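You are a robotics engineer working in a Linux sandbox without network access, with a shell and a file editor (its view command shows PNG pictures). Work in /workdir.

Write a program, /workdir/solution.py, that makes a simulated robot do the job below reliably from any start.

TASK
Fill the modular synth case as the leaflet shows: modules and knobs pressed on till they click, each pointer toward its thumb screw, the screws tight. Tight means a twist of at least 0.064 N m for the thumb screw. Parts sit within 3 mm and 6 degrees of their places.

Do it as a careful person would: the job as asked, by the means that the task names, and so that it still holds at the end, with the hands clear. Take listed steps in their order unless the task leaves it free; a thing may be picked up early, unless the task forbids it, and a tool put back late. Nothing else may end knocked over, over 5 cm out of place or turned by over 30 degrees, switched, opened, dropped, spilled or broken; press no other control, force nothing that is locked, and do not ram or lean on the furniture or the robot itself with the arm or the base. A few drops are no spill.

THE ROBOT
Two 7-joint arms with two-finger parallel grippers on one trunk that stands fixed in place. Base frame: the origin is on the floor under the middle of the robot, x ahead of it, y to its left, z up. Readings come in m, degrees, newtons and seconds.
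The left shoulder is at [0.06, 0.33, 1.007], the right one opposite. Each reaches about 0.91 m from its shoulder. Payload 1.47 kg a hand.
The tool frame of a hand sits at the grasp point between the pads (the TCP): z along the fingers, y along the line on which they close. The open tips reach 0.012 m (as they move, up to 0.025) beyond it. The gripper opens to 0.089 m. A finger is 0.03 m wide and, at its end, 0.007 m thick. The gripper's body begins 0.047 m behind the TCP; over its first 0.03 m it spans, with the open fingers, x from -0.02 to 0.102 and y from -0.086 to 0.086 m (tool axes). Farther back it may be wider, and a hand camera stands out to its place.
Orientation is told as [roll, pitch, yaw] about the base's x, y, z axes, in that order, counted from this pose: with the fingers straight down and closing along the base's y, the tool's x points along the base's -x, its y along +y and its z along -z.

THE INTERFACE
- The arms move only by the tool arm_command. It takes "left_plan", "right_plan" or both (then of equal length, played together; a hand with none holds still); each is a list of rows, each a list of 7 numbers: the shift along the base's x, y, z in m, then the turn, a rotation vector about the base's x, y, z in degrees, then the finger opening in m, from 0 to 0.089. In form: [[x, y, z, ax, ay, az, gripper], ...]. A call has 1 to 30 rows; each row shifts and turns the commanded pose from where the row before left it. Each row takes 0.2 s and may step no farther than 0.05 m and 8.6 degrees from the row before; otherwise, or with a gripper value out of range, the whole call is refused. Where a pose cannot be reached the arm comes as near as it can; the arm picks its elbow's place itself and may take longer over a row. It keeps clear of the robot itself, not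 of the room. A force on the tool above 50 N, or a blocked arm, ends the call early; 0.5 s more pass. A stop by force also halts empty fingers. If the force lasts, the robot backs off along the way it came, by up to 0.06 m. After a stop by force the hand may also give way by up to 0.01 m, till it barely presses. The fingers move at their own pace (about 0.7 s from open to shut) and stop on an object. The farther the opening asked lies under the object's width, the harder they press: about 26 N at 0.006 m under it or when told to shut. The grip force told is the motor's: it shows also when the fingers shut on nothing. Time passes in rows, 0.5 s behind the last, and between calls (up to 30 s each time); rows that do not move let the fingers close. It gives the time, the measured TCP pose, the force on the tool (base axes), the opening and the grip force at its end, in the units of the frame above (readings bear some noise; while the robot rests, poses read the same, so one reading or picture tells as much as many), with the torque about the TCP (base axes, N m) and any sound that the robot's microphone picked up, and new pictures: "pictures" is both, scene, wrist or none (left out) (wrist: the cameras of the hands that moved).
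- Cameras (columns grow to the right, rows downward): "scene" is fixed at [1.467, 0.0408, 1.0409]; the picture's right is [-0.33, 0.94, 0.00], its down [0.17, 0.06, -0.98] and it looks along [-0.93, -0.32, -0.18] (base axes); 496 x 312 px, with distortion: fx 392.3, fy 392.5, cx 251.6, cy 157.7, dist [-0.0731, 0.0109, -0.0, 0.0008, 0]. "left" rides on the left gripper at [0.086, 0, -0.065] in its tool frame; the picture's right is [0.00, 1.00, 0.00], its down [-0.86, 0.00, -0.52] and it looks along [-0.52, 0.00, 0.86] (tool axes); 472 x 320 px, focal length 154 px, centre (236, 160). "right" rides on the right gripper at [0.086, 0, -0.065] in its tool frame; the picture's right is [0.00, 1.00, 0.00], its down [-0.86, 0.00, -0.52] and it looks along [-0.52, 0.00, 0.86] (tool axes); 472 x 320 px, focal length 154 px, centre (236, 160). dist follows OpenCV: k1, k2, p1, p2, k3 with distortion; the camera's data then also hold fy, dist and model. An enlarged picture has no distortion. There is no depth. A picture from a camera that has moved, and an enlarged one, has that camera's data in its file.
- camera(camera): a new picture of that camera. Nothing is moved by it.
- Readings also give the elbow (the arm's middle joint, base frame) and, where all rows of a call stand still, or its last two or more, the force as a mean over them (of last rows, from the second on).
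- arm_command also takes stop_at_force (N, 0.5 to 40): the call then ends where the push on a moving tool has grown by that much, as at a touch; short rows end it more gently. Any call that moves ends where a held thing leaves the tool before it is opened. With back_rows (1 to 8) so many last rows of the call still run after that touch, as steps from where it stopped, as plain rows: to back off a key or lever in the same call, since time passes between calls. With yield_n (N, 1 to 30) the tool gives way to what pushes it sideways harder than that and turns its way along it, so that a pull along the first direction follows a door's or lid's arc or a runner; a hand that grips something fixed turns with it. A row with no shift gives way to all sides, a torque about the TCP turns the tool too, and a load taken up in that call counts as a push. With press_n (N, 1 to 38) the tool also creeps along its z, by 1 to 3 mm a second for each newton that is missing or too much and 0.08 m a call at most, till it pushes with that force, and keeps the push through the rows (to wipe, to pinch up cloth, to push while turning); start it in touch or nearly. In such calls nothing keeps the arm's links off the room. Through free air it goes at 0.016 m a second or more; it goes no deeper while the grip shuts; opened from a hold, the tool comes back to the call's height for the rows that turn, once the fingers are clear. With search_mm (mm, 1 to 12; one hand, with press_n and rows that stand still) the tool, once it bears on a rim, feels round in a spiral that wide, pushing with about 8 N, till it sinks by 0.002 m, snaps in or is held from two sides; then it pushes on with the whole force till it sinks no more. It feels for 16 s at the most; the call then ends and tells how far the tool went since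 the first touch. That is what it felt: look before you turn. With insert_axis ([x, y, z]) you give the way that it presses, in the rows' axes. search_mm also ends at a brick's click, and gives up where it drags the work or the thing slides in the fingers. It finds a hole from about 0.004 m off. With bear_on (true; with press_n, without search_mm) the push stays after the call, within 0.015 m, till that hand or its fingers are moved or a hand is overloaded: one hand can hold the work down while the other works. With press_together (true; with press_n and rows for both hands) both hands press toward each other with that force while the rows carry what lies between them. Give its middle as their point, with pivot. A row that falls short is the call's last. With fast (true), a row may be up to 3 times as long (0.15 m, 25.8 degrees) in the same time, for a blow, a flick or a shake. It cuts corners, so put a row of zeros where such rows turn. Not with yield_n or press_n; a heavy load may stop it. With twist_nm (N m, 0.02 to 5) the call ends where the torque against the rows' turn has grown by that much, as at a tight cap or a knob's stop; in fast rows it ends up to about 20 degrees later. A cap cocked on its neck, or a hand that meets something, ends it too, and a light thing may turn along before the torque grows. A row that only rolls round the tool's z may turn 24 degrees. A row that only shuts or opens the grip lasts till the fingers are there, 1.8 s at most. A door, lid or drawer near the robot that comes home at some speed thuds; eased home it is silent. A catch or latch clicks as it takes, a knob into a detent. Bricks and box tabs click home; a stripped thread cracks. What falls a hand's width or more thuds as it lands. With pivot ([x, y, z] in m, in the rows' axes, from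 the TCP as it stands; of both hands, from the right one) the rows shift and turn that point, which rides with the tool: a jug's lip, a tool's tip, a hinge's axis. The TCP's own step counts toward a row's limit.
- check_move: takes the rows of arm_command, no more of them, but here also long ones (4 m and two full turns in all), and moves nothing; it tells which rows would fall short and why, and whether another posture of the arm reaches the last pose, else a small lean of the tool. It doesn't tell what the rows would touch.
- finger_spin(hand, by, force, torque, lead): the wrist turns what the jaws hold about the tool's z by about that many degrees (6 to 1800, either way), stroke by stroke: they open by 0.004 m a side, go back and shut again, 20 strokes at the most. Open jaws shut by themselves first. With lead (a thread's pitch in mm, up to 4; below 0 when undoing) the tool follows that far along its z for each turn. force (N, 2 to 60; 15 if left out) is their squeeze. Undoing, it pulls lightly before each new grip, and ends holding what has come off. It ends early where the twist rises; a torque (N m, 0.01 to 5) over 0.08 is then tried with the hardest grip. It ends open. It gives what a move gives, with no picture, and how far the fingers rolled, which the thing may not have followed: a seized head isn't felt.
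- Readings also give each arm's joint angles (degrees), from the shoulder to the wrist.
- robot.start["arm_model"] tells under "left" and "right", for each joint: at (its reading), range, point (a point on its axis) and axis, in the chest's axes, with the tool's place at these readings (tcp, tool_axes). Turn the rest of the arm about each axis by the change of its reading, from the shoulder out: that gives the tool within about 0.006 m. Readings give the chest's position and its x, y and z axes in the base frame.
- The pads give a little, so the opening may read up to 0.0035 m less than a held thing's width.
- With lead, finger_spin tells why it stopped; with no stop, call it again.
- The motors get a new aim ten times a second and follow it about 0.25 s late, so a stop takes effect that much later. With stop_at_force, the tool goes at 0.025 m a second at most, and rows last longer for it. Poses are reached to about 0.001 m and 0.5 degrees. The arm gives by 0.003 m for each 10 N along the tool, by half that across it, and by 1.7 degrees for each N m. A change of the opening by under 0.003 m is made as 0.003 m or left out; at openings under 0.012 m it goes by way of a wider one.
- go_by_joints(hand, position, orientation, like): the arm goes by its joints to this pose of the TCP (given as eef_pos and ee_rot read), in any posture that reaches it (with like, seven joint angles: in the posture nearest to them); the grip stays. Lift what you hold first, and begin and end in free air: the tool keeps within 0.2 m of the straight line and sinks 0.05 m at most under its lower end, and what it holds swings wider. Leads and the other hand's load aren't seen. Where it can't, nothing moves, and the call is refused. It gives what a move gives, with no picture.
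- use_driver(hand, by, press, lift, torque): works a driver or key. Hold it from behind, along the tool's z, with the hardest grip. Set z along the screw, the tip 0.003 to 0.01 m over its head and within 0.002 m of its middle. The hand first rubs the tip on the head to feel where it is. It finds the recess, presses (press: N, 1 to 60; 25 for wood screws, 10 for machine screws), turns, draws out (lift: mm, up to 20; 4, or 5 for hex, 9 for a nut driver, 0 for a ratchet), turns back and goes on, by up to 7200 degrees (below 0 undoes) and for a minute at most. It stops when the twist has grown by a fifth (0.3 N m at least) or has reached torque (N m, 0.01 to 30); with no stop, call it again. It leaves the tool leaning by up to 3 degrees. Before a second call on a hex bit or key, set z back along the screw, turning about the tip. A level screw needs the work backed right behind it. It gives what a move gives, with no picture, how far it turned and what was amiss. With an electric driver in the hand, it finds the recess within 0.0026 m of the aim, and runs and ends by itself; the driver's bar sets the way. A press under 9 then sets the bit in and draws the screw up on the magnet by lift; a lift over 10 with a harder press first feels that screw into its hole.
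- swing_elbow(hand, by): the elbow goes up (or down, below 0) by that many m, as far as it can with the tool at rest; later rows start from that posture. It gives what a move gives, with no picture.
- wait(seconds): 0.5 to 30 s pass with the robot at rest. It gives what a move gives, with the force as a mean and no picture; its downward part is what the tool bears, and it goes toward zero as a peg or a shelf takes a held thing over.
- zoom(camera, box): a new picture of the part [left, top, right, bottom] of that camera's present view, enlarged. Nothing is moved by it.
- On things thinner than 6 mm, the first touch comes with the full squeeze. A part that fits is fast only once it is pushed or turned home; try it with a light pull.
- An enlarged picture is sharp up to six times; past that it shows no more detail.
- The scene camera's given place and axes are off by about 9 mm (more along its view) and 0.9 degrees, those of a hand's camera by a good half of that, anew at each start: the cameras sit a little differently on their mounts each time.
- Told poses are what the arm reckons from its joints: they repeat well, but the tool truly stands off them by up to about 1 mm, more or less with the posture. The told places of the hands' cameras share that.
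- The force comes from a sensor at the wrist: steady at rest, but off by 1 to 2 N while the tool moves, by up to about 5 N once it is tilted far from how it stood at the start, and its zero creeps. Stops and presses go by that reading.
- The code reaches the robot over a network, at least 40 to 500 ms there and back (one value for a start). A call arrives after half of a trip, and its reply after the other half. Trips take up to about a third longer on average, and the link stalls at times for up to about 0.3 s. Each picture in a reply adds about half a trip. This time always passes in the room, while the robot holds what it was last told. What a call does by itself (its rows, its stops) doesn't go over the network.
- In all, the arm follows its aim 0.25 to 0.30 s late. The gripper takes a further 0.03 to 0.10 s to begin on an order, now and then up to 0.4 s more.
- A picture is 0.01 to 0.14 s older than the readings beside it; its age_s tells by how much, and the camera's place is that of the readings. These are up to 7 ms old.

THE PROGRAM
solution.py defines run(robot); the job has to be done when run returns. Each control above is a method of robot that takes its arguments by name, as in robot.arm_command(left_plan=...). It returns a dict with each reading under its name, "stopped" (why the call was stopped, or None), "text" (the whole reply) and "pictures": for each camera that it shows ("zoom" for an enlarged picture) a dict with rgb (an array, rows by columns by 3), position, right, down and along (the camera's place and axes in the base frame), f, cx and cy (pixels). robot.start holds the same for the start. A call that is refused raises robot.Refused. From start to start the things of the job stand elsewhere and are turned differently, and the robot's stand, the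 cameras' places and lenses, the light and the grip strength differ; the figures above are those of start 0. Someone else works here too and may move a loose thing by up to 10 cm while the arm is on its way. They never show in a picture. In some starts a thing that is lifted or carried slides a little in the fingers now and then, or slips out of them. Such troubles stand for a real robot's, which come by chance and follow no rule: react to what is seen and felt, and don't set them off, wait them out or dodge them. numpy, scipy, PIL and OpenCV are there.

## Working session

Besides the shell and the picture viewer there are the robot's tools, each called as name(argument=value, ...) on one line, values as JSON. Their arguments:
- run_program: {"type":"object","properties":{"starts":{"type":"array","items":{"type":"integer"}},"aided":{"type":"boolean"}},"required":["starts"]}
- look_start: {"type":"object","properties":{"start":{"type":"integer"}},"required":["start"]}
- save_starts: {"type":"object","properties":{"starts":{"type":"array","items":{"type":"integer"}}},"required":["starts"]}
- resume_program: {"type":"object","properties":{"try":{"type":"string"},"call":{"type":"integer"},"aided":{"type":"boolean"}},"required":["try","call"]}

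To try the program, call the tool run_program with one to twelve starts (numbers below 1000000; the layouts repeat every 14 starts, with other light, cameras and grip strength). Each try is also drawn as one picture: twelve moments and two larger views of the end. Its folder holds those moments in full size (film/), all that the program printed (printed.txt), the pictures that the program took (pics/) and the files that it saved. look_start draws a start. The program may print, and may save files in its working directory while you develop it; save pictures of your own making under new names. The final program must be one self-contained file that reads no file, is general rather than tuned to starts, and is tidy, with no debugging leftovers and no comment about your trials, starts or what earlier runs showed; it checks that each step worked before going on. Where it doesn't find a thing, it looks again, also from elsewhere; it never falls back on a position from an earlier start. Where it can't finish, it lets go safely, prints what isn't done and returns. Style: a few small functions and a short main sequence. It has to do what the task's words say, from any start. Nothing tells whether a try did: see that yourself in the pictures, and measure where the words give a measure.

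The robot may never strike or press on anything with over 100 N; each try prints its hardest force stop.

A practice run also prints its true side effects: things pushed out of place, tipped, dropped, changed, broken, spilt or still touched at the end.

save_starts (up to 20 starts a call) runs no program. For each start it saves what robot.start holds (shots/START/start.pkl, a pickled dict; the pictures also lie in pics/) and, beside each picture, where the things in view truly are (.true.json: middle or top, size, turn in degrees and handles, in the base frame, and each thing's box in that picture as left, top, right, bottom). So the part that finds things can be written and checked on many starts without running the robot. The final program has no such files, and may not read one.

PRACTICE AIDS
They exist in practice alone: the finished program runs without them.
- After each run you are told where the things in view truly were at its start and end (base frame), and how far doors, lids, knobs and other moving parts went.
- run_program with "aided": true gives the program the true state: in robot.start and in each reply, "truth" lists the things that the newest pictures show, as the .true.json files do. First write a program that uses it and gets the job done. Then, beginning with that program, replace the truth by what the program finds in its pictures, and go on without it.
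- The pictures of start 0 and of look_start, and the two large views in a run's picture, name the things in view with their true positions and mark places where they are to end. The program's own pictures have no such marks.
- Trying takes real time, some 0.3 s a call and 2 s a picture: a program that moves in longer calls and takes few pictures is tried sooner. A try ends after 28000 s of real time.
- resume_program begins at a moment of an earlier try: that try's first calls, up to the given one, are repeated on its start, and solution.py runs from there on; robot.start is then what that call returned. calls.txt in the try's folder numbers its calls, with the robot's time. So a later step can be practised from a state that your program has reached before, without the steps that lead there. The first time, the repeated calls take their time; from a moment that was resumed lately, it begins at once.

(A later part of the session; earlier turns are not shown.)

```bash
cd /workdir && cat src/20_vision.py src/25_chart.py src/30_arm.py
```

```text
# ---------------------------------------------------------------- fitting shapes to pictures

class View:
    """A picture of the hand's camera, with the camera's pose and the hand that may hide things in it."""

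    def __init__(self, picture, camera, hand):
        self.rgb = picture['rgb'].astype(np.float32)
        self.f, self.centre = picture['f'], np.array([picture['cx'], picture['cy']]) - .5
        self.camera, self.hand = camera, hand

    def pixels(self, points):
        p = put(inv(self.camera), points)
        return p[..., :2] / np.maximum(p[..., 2:], 1) * self.f + self.centre

    def shows(self, pixels):
        return ((pixels > 2) & (pixels < np.array(self.rgb.shape[1::-1]) - 3)).all(-1)

    def unhidden(self):
        """One at the pixels that the hand does not cover, else zero."""
        rows, columns = self.rgb.shape[:2]
        u, v = np.meshgrid(np.arange(4, columns, 8), np.arange(4, rows, 8))
        rays = put(self.camera, np.stack([u - self.centre[0], v - self.centre[1], 0 * u + self.f], -1).reshape(-1, 3))
        free = ~hidden(rays, self.camera[:3, 3], [self.hand]).reshape(u.shape)
        return cv2.resize(cv2.erode(free.astype(np.float32), np.ones((3, 3))), (columns, rows))

    def sample(self, pixels):
        return cv2.remap(self.rgb, pixels.astype(np.float32), None, cv2.INTER_LINEAR, borderMode=cv2.BORDER_REPLICATE)


def hidden(points, eye, things, beyond=0):
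    """Whether the things cut the lines of sight to the points, or their sequels by that many lengths."""
    cut = np.zeros(len(points), bool)
    for shape, T in things:
        enter, leave = shape.crossings(put(inv(T), points), put(inv(T), eye))
        cut |= (np.maximum(enter, -beyond) < np.minimum(leave, 1)).any(0)
    return cut


def outline(shape, T, eye, others=(), beyond=0):
    """The outline and the marks of a shape, as far as they can be seen from the eye."""
    rays = put(inv(T), eye) - shape.edges[:, 0]
    one, other = np.einsum('nfi,ni->fn', shape.edges[:, 2:], rays / norm(rays, axis=1)[:, None])
    edges = shape.edges[(one * other < 0) & ((one != -other) | (abs(one) > .3))]
    return edges[~hidden(put(T, edges[:, 0]), eye, [(shape, T), *others], beyond)]


def find_edges(view, T, edges, reach, dark):
    """Looks across each edge for the picture's own: gives its normal, its place along that, and its strength."""
    at, ahead, out = (view.pixels(put(T, edges[:, 0] + .1 * v)) for v in (0, edges[:, 1], edges[:, 2] + edges[:, 3]))
    along = (ahead - at) / (norm(ahead - at, axis=1)[:, None] + 1e-9)
    across = along[:, ::-1] * (-1, 1)
    across[((out - at) * across).sum(1) < 0] *= -1
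    step = max(.5, reach / 12)
    offsets = np.arange(-16, 17) * step
    spots = at[:, None] + offsets[:, None] * across[:, None]
    profile = np.mean([view.sample(spots + k * max(1, step) * along[:, None]) for k in range(-2, 3)], 0)
    slope = gaussian_filter1d(profile, max(1, .8 / step), axis=1, order=1)
    strength = np.maximum(slope.mean(2), 0) if dark else norm(slope, axis=2)
    peaks = (strength >= np.roll(strength, 1, 1)) & (strength >= np.roll(strength, -1, 1)) & (abs(offsets) <= reach)
    best = np.argmax(peaks * np.sqrt(strength) * np.exp(-(offsets / reach) ** 2), 1).clip(1, 31)
    a, b, c = (strength[np.arange(len(at)), best + k] for k in (-1, 0, 1))
    offset = offsets[best] + step * np.clip(.5 * (a - c) / np.minimum(a - 2 * b + c, -1e-6), -.5, .5)
    return across, (at * across).sum(1) + offset, peaks.any(1) * np.clip(b / 4, 0, 1)


def align(scene, spread, reaches):
    """Finds the unknowns that put the edges of shapes on those in the pictures, and the share of edges that agree.

    scene(x) lists (view, shape, pose, things that may hide it); spread tells how far each unknown may be from zero."""
    x, prior, share = np.zeros(len(spread)), np.diag(np.array(spread, float) ** -2), 0
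    for reach in reaches:
        found = []
        for (view, shape, T, others), *nudged in zip(scene(x), *(scene(x + d) for d in np.eye(len(x)) * .01)):
            eye, fingers = view.camera[:3, 3], shape is view.hand[0]
            edges = outline(shape, T, eye, others, 3 * fingers)
            edges = edges[view.shows(view.pixels(put(T, edges[:, 0])))]
            if len(edges) > 4:
                width = max(2, reach * view.f / norm(put(T, edges[:, 0].mean(0)) - eye))
                across, target, weight = find_edges(view, T, edges, width, fingers)
                places = np.array([(view.pixels(put(P, edges[:, 0])) * across).sum(1) for P in (T, *(n[2] for n in nudged))])
                found.append(((places[1:] - places[0]).T / .01, places[0] - target, weight, np.full(len(edges), width)))
        if not found:
            return x, 0
        J, miss, weight, width = (np.concatenate(v) for v in zip(*found))
        step = np.zeros(len(x))
        for softness in (.6, .6, .3, .3, .3):
            w = weight / (1 + ((miss + J @ step) / (softness * width)) ** 2) ** 2 / (width / 2) ** 2
            step = np.linalg.solve(J.T @ (J * w[:, None]) + prior, -J.T @ (w * miss) - prior @ x)
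        x += step
        share = np.mean(np.minimum(2 * weight, 1) * (abs(miss + J @ step) < width / 2))
    return x, share


def fit(parts, T, views, others, spread, reaches, axes=np.eye(4)):
    """Refines the pose of a thing made of parts (shape, pose on it); spread is told along and about the axes given."""
    frame = pose(put(T, parts[0][0].middle), axes[:3, :3])
    local = inv(frame) @ T

    def scene(x):
        things = [(shape, frame @ twist(x) @ local @ seat) for shape, seat in parts]
        return [(view, *thing, [view.hand, *things, *others]) for view in views for thing in things]

    x, share = align(scene, spread, reaches)
    return frame @ twist(x) @ local, share


# ---------------------------------------------------------------- searching the table

COLOURS = ('blue', 'red', 'green', 'brown', 'steel', 'grey', 'black')


def colour_shares(shade):
    """How much each pixel looks like each of the colours; shade is the logarithm of its ratio to white."""
    r, g, b = cv2.GaussianBlur(shade, (0, 0), 1).transpose(2, 0, 1)
    dark = -2.5 * (np.maximum(g, np.maximum(r, b)) + .85)
    plain = 1.5 - 6 * np.hypot(r - g, b - g)
    shares = (3 * (b - r - .42), 3 * (r - g - .35), 4 * (g - np.maximum(r, b)), 3 * np.minimum(g - b - .05, r - g + .1),
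              plain, np.minimum(plain, 1 - dark), np.maximum(dark, np.minimum(plain, dark + 1)))
    return np.clip(np.stack(shares, -1), 0, 1)


def level_grid(middle, size, cell):
    """Points that cover a level rectangle."""
    x, y = np.meshgrid(*(np.arange(-half, half, cell) for half in size), indexing='ij')
    return np.stack([x, y, 0 * x], -1) + middle


def rough_height(views, grid):
    """The height under the grid at which the fine patterns of all views lie on each other best."""
    def agreement(depth):
        patterns = []
        for view in views:
            pixels = view.pixels(grid - depth * Z)
            shade = np.log(view.sample(pixels).mean(2) + 10)
            fine = cv2.GaussianBlur(shade, (0, 0), .7) - cv2.GaussianBlur(shade, (0, 0), 1)
            patterns.append(np.tanh(300 * fine) * view.shows(pixels))
        return np.mean(np.sum(patterns, 0) ** 2 - np.sum(np.square(patterns), 0))

    return grid[0, 0, 2] - max(np.arange(120, 450, 8), key=agreement)


def top_view(shape, T, cell):
    """What a resting thing shows from above: some samples of its edges, and some spots of each of its colours."""
    random = np.random.default_rng(0)
    edges = shape.edges @ T[:3, :3].T + np.outer((1, 0, 0, 0), T[:3, 3])
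    edges = edges[((edges[:, 2, 2] > .02) != (edges[:, 3, 2] > .02)) & (abs(edges[:, 1, 2]) < .9) & (edges[:, 0, 2] < 64)]
    edges = random.permutation(edges[~hidden(edges[:, 0], 1e5 * Z, [(shape, T)])])[:80]
    corners = put(T, shape.corners)
    floor = random.uniform(corners.min(0), corners.max(0), (900, 3)) * (1, 1, 0)
    enter, leave = shape.crossings(put(inv(T), floor), put(inv(T), floor + Z))
    tops = np.where(enter < leave, leave, -1)
    points, colours = floor + tops.max(0)[:, None] * Z, np.array(shape.colours)[tops.argmax(0)]
    spots = {colour: points[(colours == colour) & (abs(points[:, 2] - 32) < 32)] for colour in COLOURS}
    least = 900 * 6 * cell ** 2 / np.ptp(corners[:, :2], axis=0).prod()
    return edges, {colour: points[:24] for colour, points in spots.items() if len(points) > least}


class Chart:
    """What some views show of edges and colours, laid out on level planes over a grid on the table."""

    def __init__(self, views, grid, white):
        self.grid, self.cell = grid, norm(grid[0, 1] - grid[0, 0])
        self.planes = np.zeros((17, len(COLOURS) + 2, *grid.shape[:2]), np.float32)
        seen = np.zeros_like(self.planes[:, :1])
        for view in views:
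            shade = np.log((view.rgb + 8) / (white + 8))
            pictures = cv2.GaussianBlur(shade, (0, 0), .8), colour_shares(shade), view.unhidden()
            for layer in range(17):
                pixels = view.pixels(grid + 4 * layer * Z).astype(np.float32)
                shade, colours, shown = (cv2.remap(picture, pixels, None, cv2.INTER_LINEAR) for picture in pictures)
                dx, dy = (cv2.Sobel(shade, -1, k, 1 - k) for k in (0, 1))
                edge = np.stack([dx * dx - dy * dy, 2 * dx * dy, dx * dx + dy * dy]).sum(-1)
                shown = cv2.erode(shown, np.ones((3, 3)))
                self.planes[layer] += shown * np.vstack([colours.transpose(2, 0, 1), edge[:2] / (edge[2] + .3)])
                seen[layer] += shown
        self.planes /= seen + .1

    def match(self, shape, rest):
        """For each cell, the best agreement of a thing that rests there, and its yaw."""
        edges, spots = top_view(shape, rest, self.cell)
        size, pad = self.grid.shape[:2], int((shape.radius + 50) / self.cell)
        planes = np.pad(self.planes, ((0, 0), (0, 0), (pad, pad), (pad, pad)))

        def mean(points, channel, weights=1):
            total = np.zeros(size, np.float32)
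            cells = np.rint(points / (self.cell, self.cell, 4) + (pad, pad, 0)).astype(int)
            for (i, j, layer), weight in zip(cells, np.broadcast_to(weights, len(cells)) / len(cells)):
                cv2.scaleAdd(planes[layer, channel, i:i + size[0], j:j + size[1]], weight, total, total)
            return total

        best, yaws = np.zeros(size), np.zeros(size)
        for yaw in np.linspace(0, 360, 2 * int(min(shape.radius, 140) / 2 + 8), endpoint=False):
            spin, double = turn(Z, yaw), np.radians(2 * (heading(edges[:, 1].T) + yaw))
            score = -mean(put(spin, edges[:, 0]), -2, np.cos(double)) - mean(put(spin, edges[:, 0]), -1, np.sin(double))
            for colour, points in spots.items():
                share = mean(put(spin, points), COLOURS.index(colour))
                if shape.radius < 30 and colour == shape.colours[0]:
                    share -= mean(put(spin, circle(*put(rest, shape.middle), shape.radius + 3, 16)), COLOURS.index(colour))
                score *= np.maximum(share + .05, 0) ** (1 / len(spots))
            yaws[score > best] = yaw
            best = np.maximum(best, score)
        return best, yaws

    def candidates(self, shape, ways, free, apart):
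        """The scores and poses at which a thing matches in the free cells, some way apart, the best first."""
        scores, yaws = np.swapaxes([self.match(shape, rest) for rest in ways], 0, 1)
        scores *= free
        while scores.max() > .05:
            k, *cell = np.unravel_index(scores.argmax(), scores.shape)
            place = self.grid[(*cell,)]
            yield scores.max(), shift(*place) @ turn(Z, yaws[(k, *cell)]) @ ways[k]
            scores[:, norm(self.grid - place, axis=2) < apart] = 0


def white_of(views):
    sample = np.vstack([view.rgb[::4, ::4].reshape(-1, 3) for view in views])
    return np.median(sample[sample.min(1) >= np.percentile(sample.min(1), 98)], 0)


# ---------------------------------------------------------------- the arm

class Linkage:
    """Forward and inverse kinematics of the right arm, for many postures at once."""

    def __init__(self, start):
        model = start['arm_model']['right']
        chest = pose(np.multiply(start['chest position'], 1000), np.transpose(start['chest axes']))
        self.at = np.array(model['at'])
        self.points = put(chest, np.multiply(model['point'], 1000))
        self.axes = np.array(model['axis']) @ chest[:3, :3].T
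        self.axes /= norm(self.axes, axis=1)[:, None]
        self.tool = chest @ pose(np.multiply(model['tcp'], 1000), np.transpose(model['tool_axes']))
        self.low, self.high = np.clip((np.array(model['range']) + (8, -8)).T, *POSTURE_LIMITS)
        self.shoulder = self.points[0]

    def forward(self, q):
        """The tool's poses, and the joints' places and axes."""
        T, points, axes = np.tile(np.eye(4), (len(q), 1, 1)), [], []
        for point, axis, angle in zip(self.points, self.axes, (q - self.at).T):
            points.append(T[:, :3, :3] @ point + T[:, :3, 3])
            axes.append(T[:, :3, :3] @ axis)
            T[:, :3, :3] = T[:, :3, :3] @ Rotation.from_rotvec(angle[:, None] * axis, degrees=True).as_matrix()
            T[:, :3, 3] = points[-1] - T[:, :3, :3] @ point
        return T @ self.tool, np.stack(points, 1), np.stack(axes, 1)

    def solve(self, goals, q=None):
        """Postures for the tool poses, near q or else with the elbow up, and whether they reach them."""
        rounds = 30 if q is None else 12
        q = self.guess(goals) if q is None else np.array(np.broadcast_to(q, (len(goals), 7)))
        for left in range(rounds, -1, -1):
            T, points, axes = self.forward(q)
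            error = gap(T, goals) * (1, 1, 1, 4, 4, 4)
            if not left:
                return q, norm(error, axis=1) < .5
            J = np.concatenate([np.cross(axes, T[:, None, :3, 3] - points) * np.pi / 180, 4 * axes], 2)
            push = (J @ error[..., None])[..., 0]
            J[((q <= self.low) & (push < 0)) | ((q >= self.high) & (push > 0))] = 0
            relax = -q * (0, 0, .15, 0, .03, 0, 0) * (left > 12)
            rest = error[..., None] - J.transpose(0, 2, 1) @ relax[..., None]
            step = relax + (J @ np.linalg.solve(J.transpose(0, 2, 1) @ J + .03 * np.eye(6), rest))[..., 0]
            q = np.clip(q + step / np.maximum(1, abs(step).max(1, keepdims=True) / 15), self.low, self.high)

    def guess(self, goals):
        """Rough postures, from the place of the wrist."""
        wrist = goals[:, :3, 3] - 247 * goals[:, :3, 2] - self.shoulder
        azimuth, distance = heading(wrist.T), norm(wrist, axis=1)
        bend = 2 * np.degrees(np.arccos(np.clip((distance + 76 * goals[:, 2, 2]) / 649, .3, .98)))
        q = np.zeros((len(goals), 7))
        q[:, 0], q[:, 3] = azimuth, bend + 23
        q[:, 1] = 80 - np.degrees(np.arcsin(wrist[:, 2] / distance)) - .55 * bend
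        q[:, 5] = 180 - q[:, 1] - q[:, 3]
        T, _, axes = self.forward(q)
        forearm, hinge = axes[:, 4], axes[:, 5]
        side, ahead = ((goals[:, :3, 2] * v).sum(1) for v in (hinge, np.cross(hinge, forearm)))
        sign = np.where((ahead < -abs(side) - .05) & (ahead > -.6), -1, 1)
        q[:, 4] = np.degrees(np.arctan2(sign * side, sign * ahead + .2))
        q[:, 5] = sign * np.degrees(np.arccos(np.clip((goals[:, :3, 2] * forearm).sum(1), -1, 1)))
        T, _, axes = self.forward(q)
        q[:, 6] = (gap(T, goals)[:, 3:] * axes[:, 6]).sum(1)
        return np.clip(q, self.low, self.high)
```

```bash
cd /workdir && cat src/35_hand.py; cat dev/trace.py; cat dev/drop3.py; cat dev/tr.sh; cat dev/sub.py; cat dev/mkresume.py
```

```text
class Arm:
    """The right arm: its readings, its plain moves, its camera and what it knows of the things around it."""

    def __init__(self, robot):
        self.robot, self.linkage, self.sounds = robot, Linkage(robot.start), ''
        self.read(robot.start)
        self.lens = lens = robot.start['pictures']['right']
        axes = Rotation.from_matrix(np.transpose([lens['right'], lens['down'], lens['along']])).as_matrix()
        self.mount = inv(self.tool) @ pose(np.multiply(lens['position'], 1000), axes)
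        self.asked, self.failures = WIDEST, 0
        self.places, self.bases, self.fast, self.dead_ends = {}, {}, set(), []
        self.held = self.grasp = self.width = self.origin = self.white = self.grid = self.bench = None

    def read(self, reply):
        axes = Rotation.from_euler('xyz', reply['right_ee_rot'], degrees=True).as_matrix() * (-1, 1, -1)
        self.tool = pose(np.multiply(reply['right_eef_pos'], 1000), axes)
        self.opening = reply['right_gripper_width'] * 1000
        self.joints = np.array(reply['right_joint angles'])
        self.sounds += str(reply.get('heard') or '')
        return reply

    def do(self, control, **arguments):
        try:
            return self.read(getattr(self.robot, control)(**arguments))
        except self.robot.Refused as refusal:
            raise Trouble(f'{control} was refused: {refusal}')

    def follow(self, *path, pace=45, rest=0, **options):
        """Goes straight from pose to pose, and gives the last reply."""
        rows = []
        for A, B in zip((self.tool, *path), path):
            d = gap(A, B)
            n = int(max(norm(d[:3]) / pace, norm(d[3:]) / min(8, pace))) + 1
            rows += [[*d[:3] / n / 1000, *d[3:] / n, self.asked / 1000]] * n
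        rows += [[0] * 6 + [self.asked / 1000]] * rest
        for i in range(0, len(rows), 30):
            reply = self.do('arm_command', right_plan=np.array(rows[i:i + 30]).tolist(), **options)
            if reply['stopped']:
                break
        return reply

    def grip(self, opening):
        self.asked = opening
        self.follow(rest=1)

    def view(self, point, radius):
        """A picture that is enlarged to a ball round the point."""
        p = put(inv(self.tool @ self.mount), point)
        size, f = np.array(self.lens['rgb'].shape[1::-1]), self.lens['f']
        half = size / 2 * np.clip(2 * f * radius * norm(p) / p[2] ** 2 / size[1], 1 / 6, 1)
        middle = np.clip(p[:2] / p[2] * f + (self.lens['cx'], self.lens['cy']), half, size - half)
        picture = self.robot.zoom(camera='right', box=[*(middle - half).tolist(), *(middle + half).tolist()])
        return View(picture['pictures']['zoom'], self.tool @ self.mount, (hand_shape(round(self.opening, 1)), self.tool))

    def things(self, *but):
        return [(SHAPES[name], T) for name, T in self.places.items() if name not in (self.held, *but)]

    def riders(self, name):
        """The things that sit on a thing, and those that sit on them."""
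        return [rider for child, base in self.bases.items() if base == name for rider in (child, *self.riders(child))]

    def note(self, name, T):
        """Records the new place of a thing and of its riders."""
        for rider in self.riders(name):
            self.places[rider] = T @ inv(self.places[name]) @ self.places[rider]
        self.places[name] = T

    def outline(self, opening, load):
        """The frames and half sizes of the boxes round the hand and its load, and their corners, in the tool's axes."""
        parts = [(hand_shape(round(opening)), np.eye(4)), (WRIST, np.eye(4)), *([load] if load else [])]
        return [np.vstack(v) for v in zip(*((T @ shape.frames, shape.halves, put(T, shape.corners)) for shape, T in parts))]

    def load(self):
        return self.held and (SHAPES[self.held], inv(self.grasp))

    def cruise(self):
        """A height above the table that is clear of everything on it."""
        tops = [put(self.places[name], SHAPES[name].corners)[:, 2].max() for name in LOOSE if name in self.places and name != self.held]
        return max([0, *tops - self.places['table'][2, 3] - 60]) + 85

    def raised(self, tools, height=None):
        """The tool poses, lifted till the hand and its load are at a height above the table, or pass over everything."""
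        tools = np.array(tools)
        lowest = (tools[:, 2, :3] @ self.outline(self.asked, self.load())[2].T).min(1)
        tools[:, 2, 3] = np.maximum(tools[:, 2, 3], self.places['table'][2, 3] + (height or self.cruise()) - lowest)
        return tools

    def room(self, tools, q, opening, things, load=None):
        """The least gap between the things and the arm, at each tool pose with its posture."""
        frames, halves, _ = self.outline(opening, load)
        reached, joints, axes = self.linkage.forward(q)
        links = np.tile(np.eye(4), (len(q), 4, 1, 1))
        elbow, wrist = joints[:, 3] - 75 * axes[:, 3], joints[:, 5] + tools[:, :3, 3] - reached[:, :3, 3]
        links[..., :3, 3] = np.stack([elbow, (elbow + wrist) / 2, wrist, wrist - 50 * axes[:, 5] - 20 * axes[:, 4]], 1)
        frames = np.concatenate([tools[:, None] @ frames, links], 1)
        return separation(frames, np.vstack([halves, np.full((4, 3), 52)]), things)

    def rate(self, tools, opening, things):
        """The room at each tool pose, far below zero where it or the way down to it is out of reach, and the postures."""
        room = np.full(len(tools), -99.)
        if not len(tools):
            return room, np.zeros((0, 7))
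        high = self.raised(tools)
        high[:, 2, 3] = np.maximum(high[:, 2, 3], tools[:, 2, 3] + 90)
        q, good = self.linkage.solve(tools)
        if good.any():
            above, reached = self.linkage.solve(high[good], q[good])
            gaps = np.minimum(self.room(tools[good], q[good], opening, things), self.room(high[good], above, opening, things))
            room[good] = np.where(reached, gaps, -99)
        return room, q

    def move(self, *path, **options):
        stopped = self.follow(*path, **options)['stopped']
        if stopped:
            raise Trouble(f'a move was {stopped}')

    def settle(self, goal):
        """Goes the last short way to a pose, slowly and exactly."""
        if norm(gap(self.tool, goal)[3:]) > 6 and self.rate(goal[None], self.opening, self.things(*LOOSE))[0] < 0:
            raise Trouble('there is no room to turn the hand')
        for _ in range(3):
            self.move(goal, pace=8, rest=2, stop_at_force=10)
            if near(self.tool, goal, .7, .5):
                return
        if not near(self.tool, goal, 2.5, 1.5):
            raise Trouble('the hand did not get to its place')

    def skimming(self, path, q):
        """The path at the least heights that leave room, so that a load cannot fall far."""
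        levels = np.array([self.raised(shift(z=-999) @ path, height) for height in np.linspace(self.cruise(), 25, 7)])
        roomy = [self.room(level, q, self.opening, self.things(), self.load()) > 15 for level in levels[1:]]
        return levels[-maximum_filter1d(-np.cumprod(roomy, 0).sum(0), 3), range(len(path))]

    def route(self, goal):
        """Tool poses and postures along the short way of the joints to the goal, or round by the middle, high enough to be free."""
        (end,), _ = self.linkage.solve(self.raised([goal]))
        for detour in np.outer((0, .4, .8, 1.2), np.r_[MIDDLE_POSTURE - (self.joints + end)[:6] / 2, 0]):
            steps = max(max(abs(end - self.joints) + 3 * abs(detour)) / 7, norm(gap(self.tool, goal)[:2]) / (18 if self.held else 40))
            t = np.linspace(0, 1, int(steps) + 3)[:, None]
            q = self.joints + t * (end - self.joints) + 4 * t * (1 - t) * detour
            path = self.raised([self.tool, *self.linkage.forward(q[1:-1])[0], goal])
            room = self.room(path, q, self.opening, self.things(), self.load())
            if room.min() > min(12, room[0] - 2, room[-1] - 2):
                return path, q
        raise Trouble('there is no free way')

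    def untwist(self, tool, posture):
        """Sets the posture right where the arm has strayed from it far, or toward the wall, on its way to the tool pose."""
        (posture,), _ = self.linkage.solve(tool[None], posture)
        room, planned = self.room(np.array([tool, tool]), np.array([self.joints, posture]), self.opening, self.things(*LOOSE))
        if abs(self.joints - posture).max() > 20 or room < min(planned - 6, 45):
            angles = Rotation.from_matrix(tool[:3, :3] * (-1, 1, -1)).as_euler('xyz', degrees=True)
            with suppress(Trouble):
                self.do('go_by_joints', hand='right', position=(tool[:3, 3] / 1000).tolist(), orientation=angles.tolist(), like=posture.tolist())

    def travel(self, goal, skim=False):
        """Rises and goes, leg by leg, till the tool is at or over the goal."""
        path, q = self.route(goal)
        if skim:
            path = self.skimming(path, q)
        if not near(self.tool, path[0], 3, 1):
            self.move(path[0], pace=20 if self.held else 45)
        for leg in np.array_split(range(1, len(path)), 1 + abs(np.diff(q, axis=0)).max(1).sum() // 22):
            self.move(*path[leg], rest=2)
            self.untwist(path[leg[-1]], q[leg[-1]])
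        if not near(self.tool, path[-1], 5, 3):
            raise Trouble('the hand did not get to its place')




# ---- development tracing
import time as _time, traceback as _tb, pickle as _pickle
np.set_printoptions(precision=1, suppress=True, linewidth=220)
_S = dict(n=0, calls=0, clock=0, log=[], ims=[])
def _say(*a): _S['log'].append(f"[{_S['calls']} t{_S['clock']:.0f}] " + ' '.join(str(v) for v in a))
class _Robot:
    def __init__(s, r): s._r = r; s.start = r.start; s.Refused = r.Refused
    def __getattr__(s, k):
        f = getattr(s._r, k)
        def g(**a):
            _S['calls'] += 1
            arm = _S.get('arm')
            if k == 'go_by_joints' and 'leaflet' in arm.places:
                q = np.linspace(arm.joints, a['like'], 15); P = arm.linkage.forward(q)[0]
                _say('  SWING', arm.joints.round(), np.round(a['like']), 'dev', norm(P[:, :3, 3] - arm.tool[:3, 3], axis=1).max().round(), 'room', arm.room(P, q, arm.opening, arm.things(), arm.load()).min().round(), 'leaf', arm.room(P, q, arm.opening, arm.things(*LOOSE, 'table')).min().round())
                a0 = dict(a)
            r = f(**a); _S['clock'] = r.get('clock', _S['clock'])
            opts = {n: v for n, v in a.items() if 'plan' not in n and k != 'go_by_joints'}
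            if k != 'zoom' and (r.get('stopped') or r.get('heard') or k != 'arm_command' or 'press_n' in a or 'yield_n' in a or max(map(abs, r['right_contact_force'])) > 5):
                _say('  *', k, opts, '| stop:', (r.get('stopped') or '').replace('(right hand)', '').replace('the force on the tool changed by as much as was asked', 'touch').split('; the commanded')[0], '| heard:', r.get('heard'), 'F', r.get('right_contact_force'), 'T', r.get('right_torque'), 'p', r.get('right_eef_pos'), 'w', r.get('right_gripper_width'), 'q', r.get('right_joint angles'),
                     {n: v for n, v in r.items() if not n.startswith(('left', 'right', 'chest', 'stopped')) and n not in ('text', 'pictures', 'clock', 'stopped', 'heard', 'truth')})
            return r
        return g
def _wrap(name):
    f = globals()[name]
    def g(arm, *a, **k):
        _say(name, *[v if isinstance(v, (str, int, float, np.integer)) else '' for v in a], 'q', arm.joints.round())
        try: return f(arm, *a, **k)
        except Trouble as e:
            if not hasattr(e, 'told'): _say('!! TROUBLE', e); e.told = 1; _S.setdefault('troubles', []).append(f"[{_S['calls']}] {str(e).replace('(right hand)', '').split('; the comm')[0]}")
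            raise
    globals()[name] = g
for _n in ('survey', 'locate', 'set_down', 'let_go', 'plug_in', 'push_on', 'fasten', 'stand', 'bring_case', 'tow', 'recover', 'sits_well'):
    if _n in globals(): _wrap(_n)
_best_fit = best_fit
def best_fit(arm, name, starts, views, *a, **k):
    T, share = _best_fit(arm, name, starts, views, *a, **k)
    ref = arm.tool @ inv(arm.grasp) if name == arm.held else arm.places.get(name)
    _S['n'] += 1
    if T is None: _say('  fit', _S['n'], name, 'no candidate')
    else: _say('  fit', _S['n'], name, 'held' * (name == arm.held), f'{share:.2f}', put(T, SHAPES[name].middle), 'd', '' if ref is None else gap(ref @ shift(*SHAPES[name].middle), T @ shift(*SHAPES[name].middle)))
    if len(views) == 1:
        v = views[0]; im = np.ascontiguousarray(v.rgb.astype(np.uint8))
        if T is not None:
            for u, w in v.pixels(put(T, outline(SHAPES[name], T, v.camera[:3, 3], [v.hand])[:, 0])):
                if abs(u) < 3000 and abs(w) < 3000: cv2.circle(im, (int(u * 8), int(w * 8)), 7, (255, 0, 255), -1, cv2.LINE_AA, 3)
        cv2.putText(im, f"{_S['n']} {name} {share:.2f}", (4, 16), 0, .55, (255, 255, 0), 2)
        _S['ims'].append(dict(n=_S['n'], name=name, jpg=cv2.imencode('.jpg', im[..., ::-1])[1], raw=cv2.imencode('.jpg', v.rgb.astype(np.uint8)[..., ::-1], [1, 95])[1], f=v.f, centre=v.centre, camera=v.camera, tool=arm.tool, opening=arm.opening,
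                              T=T, starts=list(starts), args=a, places=dict(arm.places), held=arm.held, grasp=arm.grasp, white=arm.white, share=share))
    return T, share
_plan = plan
def plan(arm, name, goals, *a, **k):
    t = _time.time()
    r = _plan(arm, name, goals, *a, **k)
    if not r: _say('plan', name, 'none'); return r
    g, (base, seat), last = r
    G, w, c = [v[g] for v in grasps(name)]; A = arm.places[name] @ G; B = arm.places[base] @ seat @ G
    tl = lambda T: round(np.degrees(np.arccos(np.clip(-T[2, 2], -1, 1))))
    _say('plan', name, f'w{w:.0f} c{c:.2f} t{tl(A)}@{heading(A[:3,2]):.0f} > t{tl(B)}@{heading(B[:3,2]):.0f}', base, B[:3, 3], last, f'{_time.time() - t:.1f}s')
    return r
_Arm = Arm
class Arm(_Arm):
    def __init__(s, r): super().__init__(r); _S['arm'] = s
_survey = survey
def survey(arm):
    views = _survey(arm)
    _S.setdefault('surveys', []).append(dict(call=_S['calls'], views=views))
    return views
_sits_well = sits_well
def sits_well(arm, name):
    r = _sits_well(arm, name); b, S = SEATS[name]
    _S.setdefault('seats', {})[name] = gap(arm.places[b] @ S, arm.places[name])[[0, 1, 5]].round(1).tolist()
    return r
def _post(arm): pass
_run = run
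def run(robot):
    try: _run(_Robot(robot)); _post(_S['arm'])
    except Exception as e:
        _say(_tb.format_exc()); print('EXC', repr(e)[:200])
    print(_S.get('seats'))
    print('troubles:', _S.get('troubles'), 'clock', _S['clock'], 'calls', _S['calls'])
    open('trace.txt', 'w').write('\n'.join(_S['log']) + '\n')
    _pickle.dump(_S['ims'], open('ims.pkl', 'wb'))
    _pickle.dump([dict(call=s['call'], views=[dict(raw=cv2.imencode('.jpg', v.rgb.astype(np.uint8)[..., ::-1], [1, 95])[1], f=v.f, centre=v.centre, camera=v.camera, tool=v.hand[1], opening=88) for v in s['views']]) for s in _S.get('surveys', [])], open('surveys.pkl', 'wb'))


# ---- injected drops
_hover = hover
_D = dict(count={})
def hover(arm, base, seat):
    rng = _D.setdefault('rng', np.random.default_rng(int(_time.time() * 1000) % 2 ** 31))
    name = arm.held
    if name not in BAYS and _D["count"].get(name, 0) < 1 and rng.random() < (.5 if name in SCREWS else 1):
        _D['count'][name] = 1
        goal = arm.places[base] @ seat @ arm.grasp
        path = arm.skimming(*arm.route(goal))
        k = int(len(path) * rng.random())
        arm.move(path[0], pace=20)
        if k > 1: arm.move(*path[1:k])
        arm.asked = arm.opening + 10; arm.follow(*path[k:k + 3]); arm.grip(0)
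        _say('DROP', name, k, len(path), arm.tool[:3, 3])
        _S.setdefault('troubles', []).append(f"[{_S['calls']}] DROP {name[:3]}")
        raise Trouble('dropped')
    return _hover(arm, base, seat)
#!/bin/bash
# tr.sh run start from to [width]
grep -v "^ " runs/$(printf %03d $1)_start$2/trace.txt | awk -v a=$3 -v b=$4 '{n=substr($1,2)+0; if (n>=a && n<=b) print}' | sed 's/  */ /g; s/| heard: None //; s/| stop: |//; s/ {}$//; s/arm_command//' | cut -c1-${5:-230}
def sub(f,a,b,n=1):
    f='/workdir/src/'+f if '/' not in f else f
    s=open(f).read(); assert s.count(a)>=1,(f,a); open(f,'w').write(s.replace(a,b) if n==0 else s.replace(a,b,n))
def put_def(f,name,text):
    """replace a top-level def or method"""
    import re
    f='/workdir/src/'+f; s=open(f).read()
    m=re.search(r'^( *)def '+name+r'\(',s,re.M); assert m,(f,name)
    ind=m.group(1); e=re.search(r'\n+(?=^'+ind+r'[^\s]|^[^\s]|\Z)',s[m.end():],re.M)
    open(f,'w').write(s[:m.start()]+text.strip('\n')+s[m.end()+e.start():])
# mkresume.py run start fit  -> resume.py, which restores the state of that fit
from t2 import *
import pickle,base64
run,s,n=map(int,sys.argv[1:4])
I=ims(run,s);a=I[n if n>0 else max(I)];arm=state(a,0)
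st=pickle.load(open('/workdir/shots/0/start.pkl','rb'))
st={k:st[k] for k in ('arm_model','chest position','chest axes','pictures')};st['pictures']={'right':{k:(v if k!='rgb' else None) for k,v in st['pictures']['right'].items()}}
blob=dict(st=st,places=arm.places,bases=arm.bases,white=arm.white,mount=inv(a['tool'])@a['camera'])
open('resume.py','w').write(f'''

import base64 as _b64
_B = _pickle.loads(_b64.b64decode({base64.b64encode(pickle.dumps(blob))!r}))
def park(arm): pass
def get_ready(arm):
    arm.places, arm.bases, arm.white, arm.mount = _B['places'], _B['bases'], _B['white'], _B['mount']
    arm.fast = set(arm.bases)
    arm.grid = level_grid(arm.linkage.shoulder + (620, 170, 0), (330, 440), 2.5); arm.grid[..., 2] = arm.places['table'][2, 3]
    arm.bench = ConvexHull(np.vstack([put(arm.places[name], SHAPES[name].corners) for name in LOOSE])[:, :2]).equations
_run2 = run
def run(robot):
    print('start has', [k for k in _B['st'] if k in robot.start])
    if 'right' not in robot.start.get('pictures', {{}}): robot.start['pictures'] = robot.camera(camera='right')['pictures']
    for k in _B['st']: robot.start.setdefault(k, _B['st'][k])
    _run2(robot)
''')
```

```bash
cd /workdir && ls runs | tail -14; for s in 521 524; do echo == $s; tail -3 runs/043_start$s/printed.txt | cut -c1-900; done; grep -n "out of reach" runs/043_start521/trace.txt | head -3; grep -n "out of reach" runs/043_start524/trace.txt | head -3; cat dev/t2.py; cat dev/t37.py
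```

```text
042_start516
042_start517
043_start518
043_start519
043_start520
043_start521
043_start522
043_start523
043_start524
043_start525
043_start526
043_start528
043_start529
043_start530
== 521
Stopped, as the screw 2 is out of reach. Not done: screw 2, screw 3, blue knob, red knob
{'oscillator': [-0.0, 0.1, 0.3], 'noise': [-0.2, 0.1, 0.5], 'filter': [0.3, -0.2, -0.3], 'screw 1': [0.9, 0.6, 0.0]}
troubles: ['[519] DROP scr', '[519] dropped', '[568] the screw 2 is out of reach', '[586] the screw 2 is out of reach', '[603] the screw 2 is out of reach', '[620] the screw 2 is out of reach', '[637] the screw 2 is out of reach', '[654] the screw 2 is out of reach'] clock 1511.4 calls 661
== 524
Stopped, as the screw 1 is out of reach. Not done: screw 1, screw 2, screw 3, blue knob, red knob
{'oscillator': [-0.4, 0.4, -0.4], 'noise': [-0.1, 0.4, 0.3], 'filter': [-0.1, -0.0, 0.0]}
troubles: ['[196] DROP scr', '[196] dropped', '[238] the screw 1 is out of reach', '[252] the screw 1 is out of reach', '[266] the screw 1 is out of reach', '[280] the screw 1 is out of reach', '[294] the screw 1 is out of reach', '[308] the screw 1 is out of reach', '[335] DROP scr', '[335] dropped', '[445] DROP scr', '[445] dropped', '[543] the screw 1 is out of reach', '[553] the screw 1 is out of reach', '[563] the screw 1 is out of reach', '[573] the screw 1 is out of reach', '[583] the screw 1 is out of reach', '[593] the screw 1 is out of reach', '[603] the screw 1 is out of reach'] clock 995.0 calls 609
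307:[568 t1243] !! TROUBLE the screw 2 is out of reach
321:[586 t1302] !! TROUBLE the screw 2 is out of reach
334:[603 t1359] !! TROUBLE the screw 2 is out of reach
183:[238 t436] !! TROUBLE the screw 1 is out of reach
194:[252 t455] !! TROUBLE the screw 1 is out of reach
204:[266 t474] !! TROUBLE the screw 1 is out of reach
from surv import *
# assembly fit versus single fits, in the views of the case
def state(i,s):
    arm=Arm(FakeRobot(0));arm.places=dict(i['places']);arm.tool=i['tool'];arm.held=i['held'];arm.grasp=i['grasp'];arm.white=i['white'];arm.opening=i['opening']
    arm.grid=level_grid(arm.linkage.shoulder+(620,170,0),(330,440),2.5);arm.grid[...,2]=arm.places['table'][2,3]
    for n,(b,S) in SEATS.items():
        if n in arm.places and n!=arm.held and near(arm.places[n],arm.places[b]@S,6,8 if n not in SCREWS else 400): arm.bases[n]=b
    return arm
if __name__=='__main__':
  for run,s in [(19,4),(19,9),(19,10),(19,12),(19,13),(17,2),(17,7)]:
    I=ims(run,s)
    for i in I.values():
        arm=state(i,s)
        if i['name']=='case' and not i['held'] and len([b for b in BAYS if b in arm.bases])==3:
            v=view_of(i);T,share=best_fit(arm,'case',[i['T']],[v]);arm.note('case',T)
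            out=[]
            for m in BAYS:
                arm.places[m]=T@SEATS[m][1]
                M,sh=best_fit(arm,m,[T@SEATS[m][1]],[v],(1,1,.01,.01,.01,1))
                out.append((gap(SEATS[m][1],inv(T)@M)[[0,1,5]].round(1).tolist(),round(sh,2)))
            print(run,s,i['n'],round(share,2),gap(i['T'],T).round(1),out)
from t2 import *
I=ims(41,413);a=I[129];arm=state(a,0);arm.held=None;name='filter';arm.places[name]=T=a['T']
print((inv(arm.places['case'])@T).round(2))
tools,widths,firm=grasps(name);P=T@tools
tilt=np.degrees(np.arccos(-P[:,2,2].clip(-1,1)))
for w in set(widths):
    k=(widths==w)&(tilt<86)&(abs(P[:,2,1])<.7)
    if k.any():
        room,q=arm.rate(P[k],w+GAPE,arm.things(name));print(w,k.sum(),(room>-90).sum(),np.sort(room)[::-1][:5].round(1),tilt[k][np.argsort(room)[::-1][:5]].round())
import time
first=I[min(I)]['places']
arm.bench = ConvexHull(np.vstack([put(first[name], SHAPES[name].corners) for name in LOOSE])[:, :2]).equations
t=time.time();r=plan(arm,name,[SEATS[name]]);print(r and (widths[r[0]],firm[r[0]],tilt[r[0]],r[1][0],r[2]),time.time()-t)
```

```bash
cd /workdir && sed -n 295,312p runs/043_start521/trace.txt | cut -c1-200; echo; sed -n 170,186p runs/043_start524/trace.txt | cut -c1-200; cat dev/show.py; cat dev/t36.py
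```

```text
[526 t1166] fasten screw 2 q [ 16.  12.   4. 120.  -2.  33.   1.]
[526 t1166] stand screw 2 q [ 16.  12.   4. 120.  -2.  33.   1.]
[526 t1166] locate block q [ 16.  12.   4. 120.  -2.  33.   1.]
[531 t1176]   fit 161 block  1.00 [ 525.  -272.4  736.8] d [-0.3  0.4 -0.   0.  -0.  -0.2]
[531 t1176] locate screw 2 q [ 20.  -3.  -2. 144. -24.  33.  75.]
[536 t1184]   fit 162 screw 2  0.23 [ 652.4 -109.9  781.9] d [ 0.7  0.   0.  -0.   0.  -0.3]
[541 t1192]   fit 163 screw 2  0.17 [ 651.3 -110.3  781.9] d [-0.4 -0.3 -0.   0.  -0.   0.3]
[541 t1192] survey q [  4.  18.  14. 114.  -5.  34. -60.]
[564 t1236]   fit 164 screw 2  0.65 [ 706.4 -303.1  737.1] d [  1.5   4.2  -2.7 -65.7  61.8  12.8]
[568 t1243]   fit 165 screw 2  0.74 [ 704.  -311.3  737.3] d [  -0.9   -3.9   -2.5   80.2   87.9 -117.5]
[568 t1243] plan screw 2 none
[568 t1243] tow screw 2 q [-12.  24.  11. 112.  -7.  29. -59.]
[568 t1243] !! TROUBLE the screw 2 is out of reach
[568 t1243] recover q [-12.  24.  11. 112.  -7.  29. -59.]
[569 t1275] let_go q [-12.  24.  11. 112.  -7.  29. -59.]
[570 t1276]   * arm_command {'yield_n': 2} | stop:  | heard: None F [0.4, 0.4, 0.2] T [-0.05, 0.04, -0.03] p [0.6572, -0.3443, 0.845] w 0.0099 q [-12.3, 24.0, 11.2, 112.2, -7.1, 29.2, -58.9] {}
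[572 t1279] locate case q [-13.  22.  12. 111.  -6.  32. -60.]
[576 t1285]   fit 166 case  0.94 [ 661.  -122.4  750.9] d [-0.3  0.2 -0.1 -0.   0.  -0. ]

[196 t373] recover q [ 12.  25.   1. 115.  -1.  40.  49.]
[197 t374] let_go q [ 12.  25.   1. 115.  -1.  40.  49.]
[198 t375]   * arm_command {'yield_n': 2} | stop:  | heard: None F [0.0, -0.1, 0.4] T [0.03, 0.0, 0.0] p [0.5739, -0.2158, 0.7932] w 0.0 q [11.9, 24.6, 0.7, 115.1, -0.9, 40.2, 49.2] {}
[200 t377] stand screw 1 q [ 12.  22.   1. 114.  -1.  44.  49.]
[200 t377] locate block q [ 12.  22.   1. 114.  -1.  44.  49.]
[204 t381]   fit 120 block  1.00 [ 524.6 -272.6  737.4] d [-0.1 -0.3  0.1  0.   0.   0. ]
[204 t381] locate screw 1 q [ 19.  -3.  -1. 144. -24.  32.  75.]
[209 t388]   fit 121 screw 1  0.29 [ 577.1 -217.9  737.9] d [-0.1  0.3 -0.   0.   0.   1.2]
[214 t395]   fit 122 screw 1  0.25 [ 576.9 -218.4  737.9] d [-0.3 -0.1 -0.   0.  -0.  -0.3]
[214 t395] survey q [ 10.   6.  -2. 138.   4.  22. -68.]
[238 t436]   fit 123 screw 1  0.94 [ 626.1 -244.6  738.2] d [   3.4   -2.    -2.6  -23.1  114.8 -114.8]
[238 t436] plan screw 1 none
[238 t436] tow screw 1 q [ 10.   9.  -1. 134.  -0.  22.  -0.]
[238 t436] !! TROUBLE the screw 1 is out of reach
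[238 t436] recover q [ 10.   9.  -1. 134.  -0.  22.  -0.]
[239 t438] let_go q [ 10.   9.  -1. 134.  -0.  22.  -0.]
[240 t439]   * arm_command {'yield_n': 2} | stop:  | heard: None F [0.2, -0.4, 0.8] T [0.07, 0.05, 0.03] p [0.5554, -0.2531, 0.8432] w 0.0099 q [9.8, 8.7, -0.9, 134.1, -0.1, 22.3, -0.2] {}
import sys,pickle,cv2,glob,numpy as np
sys.path.insert(0,'/workdir/dev')
from viz import tile
ims=[]
args=sys.argv[1:]
run=None
for a in args:
    if a.startswith('r'):
        run=pickle.load(open(glob.glob(f'/workdir/runs/{int(a[1:]):03d}_*/ims.pkl')[0],'rb')) if '_' not in a else pickle.load(open(f'/workdir/runs/{int(a[1:].split("_")[0]):03d}_start{a.split("_")[1]}/ims.pkl','rb'))
    else:
        lo,hi=(map(int,a.split(':')) if ':' in a else (int(a),int(a)))
        ims+=[cv2.imdecode(i['jpg'],1) for i in run if lo<=i['n']<=hi]
cv2.imwrite('/workdir/pics/a.png',tile(ims[:20],min(4,len(ims))))
from t2 import *
def draw(run,s,n):
    I=ims(run,s);a=I[n];arm=state(a,0);arm.held=None;name=a['name'];arm.places[name]=T=a['T'];shape=SHAPES[name]
    im=np.full((600,600,3),255,np.uint8);px=lambda p:np.stack([300-(p[...,1]+200),1000-p[...,0]],-1).astype(np.int32)
    tool,q=fingertip_pose(arm,name);others=arm.things(name,'table')
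    g=level_grid((0,0,0),(250,250),10).reshape(-1,3);ways=np.array([shift(*w) for w in g])
    q,reached=arm.linkage.solve(ways@shift(z=-3)@tool,q)
    room=arm.room(ways@shift(z=-3)@tool,q,0,others);sep=separation(ways[:,None]@T@shape.frames,shape.halves,others)
    for w,r,ro,se in zip(g,reached,room,sep):
        c=(200,200,200) if se<3 else (255,150,150) if ro<1 else (150,150,255) if not r else (0,200,0)
        cv2.circle(im,tuple(px(w+put(T,shape.middle)).tolist()),3,c,-1)
    for nm,P in arm.places.items():
        if nm in('table','wall','fence'): continue
        for F,h in zip(SHAPES[nm].frames,SHAPES[nm].halves):
            cv2.polylines(im,[cv2.convexHull(px(put(P@F,block(*h))))],True,(0,0,0),1)
    cv2.putText(im,f'{s} {n} tilt {np.degrees(np.arccos(-tool[2,2])):.0f}',(4,16),0,.55,(0,0,0),2)
    return im
write([draw(*c) for c in [(40,405,132),(40,413,135),(40,401,110)]],3)
```

```bash
cd /workdir && python dev/show.py r43_521 164:165 r43_524 123 r43_518 130:131; grep -n "TROUBLE" runs/043_start518/trace.txt | cut -c1-160
```

```text
188:[245 t436] !! TROUBLE dropped
227:[350 t632] !! TROUBLE dropped
358:[688 t1596] !! TROUBLE dropped
428:[852 t1952] !! TROUBLE the blue knob is no longer where it was
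466:[940 t2135] !! TROUBLE the fingers did not get the blue knob
508:[1040 t2338] !! TROUBLE the blue knob is no longer where it was
577:[1203 t2683] !! TROUBLE the blue knob is no longer where it was
646:[1378 t3040] !! TROUBLE the blue knob is no longer where it was
684:[1476 t3225] !! TROUBLE the blue knob is no longer where it was
```

View /workdir/pics/a.png

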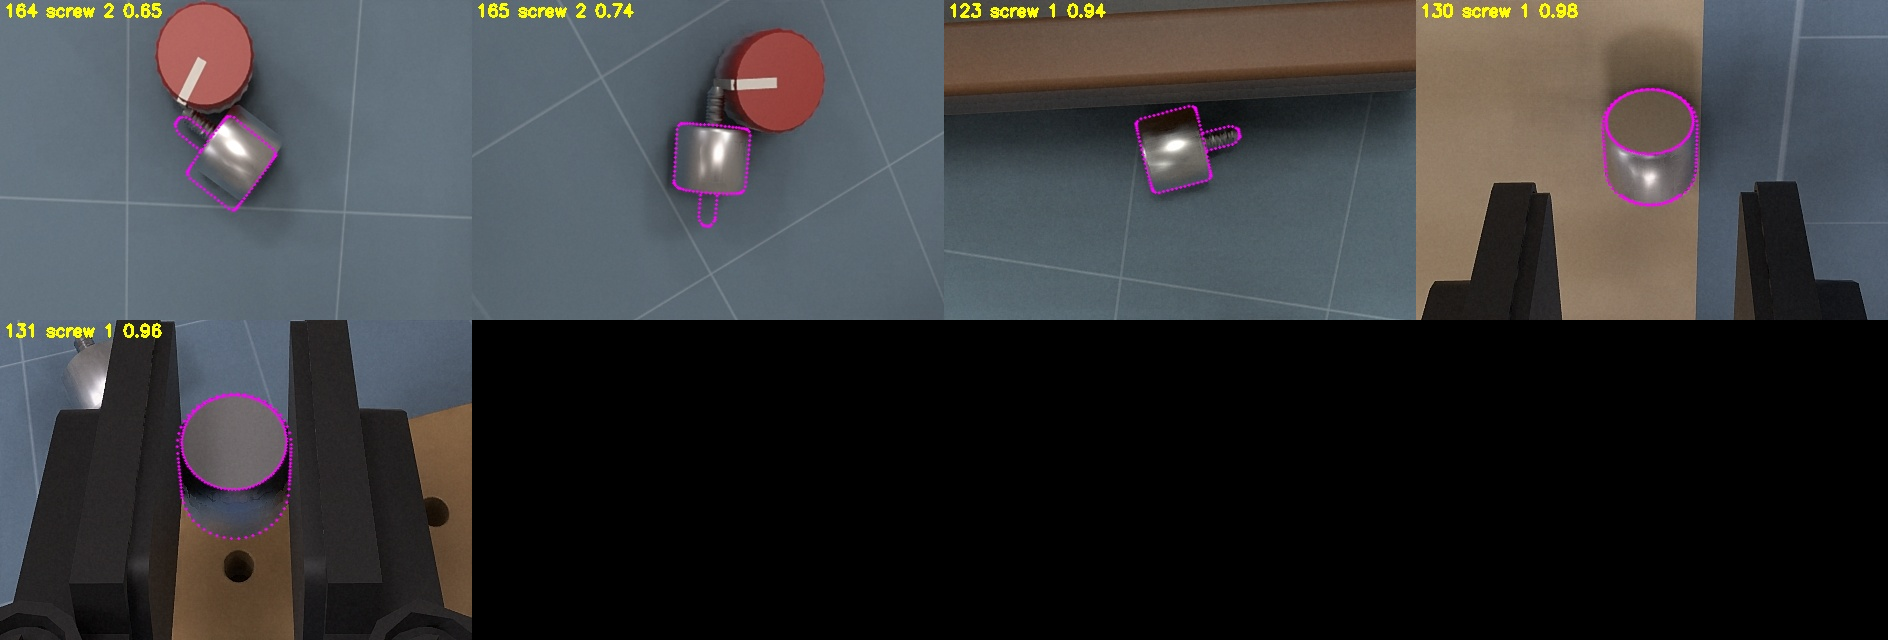

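```bash
cd /workdir && for r in 030 031 032 033 034 042; do for d in runs/${r}_*; do echo "$(basename $d) $(grep -h troubles: $d/printed.txt | cut -c10-220)"; done; done 2>/dev/null | grep -v " None clock" ; ls runs | grep -c -E "^0(30|31|32|33|34|42)"
```

```text
030_start101 
030_start102 
030_start103 
030_start105 
030_start109 
030_start110 
031_start102  ['[101] the noise did not get down on the table'] clock 608.2 calls 359
031_start110  ['[209] the blue knob is no longer where it was'] clock 539.8 calls 330
032_start112  ['[287] the block is no longer where it was'] clock 1580.7 calls 667
032_start113  ['[236] the hand met something on its way to the screw 2', '[262] the hand met something on its way to the screw 2', '[294] a move was stopped in row 4 : the held thing left the tool'] clock 1622.4 calls 698
032_start116  ['[641] the red knob does not sit well in the fingers'] clock 1671.8 calls 705
032_start120  ['[564] a move was stopped in row 5 : the held thing left the tool', '[595] a move was stopped in row 1 : the arm was blocked (forearm on something outside)', '[664] a move was stopped in row 5 : the held thing
032_start123  ['[140] a move was stopped in row 6 : the held thing left the tool', '[221] a move was stopped in row 4 : the held thing left the tool'] clock 1525.5 calls 618
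032_start124  ['[98] a move was stopped in row 6 : the held thing left the tool', '[198] the noise is no longer where it was', '[280] the noise was not found', '[367] the noise was not found', '[463] the noise was not found'
032_start135  ['[57] a move was stopped in row 3 : the held thing left the tool', '[258] the screw 1 did not get into the block', '[291] the screw 1 is no longer where it was'] clock 1753.5 calls 791
032_start138  ['[254] the screw 1 did not get into the block', '[323] a move was stopped in row 5 : the held thing left the tool'] clock 1848.5 calls 830
033_start201  ['[265] a move was stopped in row 1 : the held thing left the tool', '[581] the blue knob does not sit well in the fingers'] clock 1499.3 calls 711
033_start203  ['[77] a move was stopped in row 1 : the held thing left the tool', '[218] the screw 1 is no longer where it was', '[366] a move was stopped in row 5 : the held thing left the tool'] clock 1714.3 calls 768
033_start205  ['[128] the fingers did not get the noise'] clock 1756.3 calls 712
033_start206  ['[254] the screw 2 is no longer where it was'] clock 1461.2 calls 666
033_start208  ['[196] the filter is no longer where it was'] clock 1488.1 calls 687
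033_start209  ['[334] the screw 2 is no longer where it was', '[420] a move was stopped in row 5 : the held thing left the tool'] clock 1947.4 calls 902
033_start213  ['[485] the case is no longer where it was'] clock 1833.2 calls 728
034_start301  ['[294] a move was stopped in row 5 : the held thing left the tool'] clock 1490.1 calls 662
034_start306  ['[341] the screw 2 is no longer where it was'] clock 1679.1 calls 738
034_start307  ['[213] the filter is no longer where it was'] clock 1568.3 calls 736
034_start311  ['[82] the oscillator is no longer where it was', '[615] the blue knob does not sit well in the fingers'] clock 1573.0 calls 738
042_start504  ['[73] the oscillator is no longer where it was'] clock 1445.0 calls 671
042_start507  ['[226] the noise is no longer where it was'] clock 1936.7 calls 829
042_start511  ['[594] the red knob did not click', '[791] the red knob was taken anew too often', '[989] the red knob was taken anew too often'] clock 2181.4 calls 1103
042_start512  ['[378] a move was stopped in row 5 : the held thing left the tool'] clock 1802.9 calls 716
60
```

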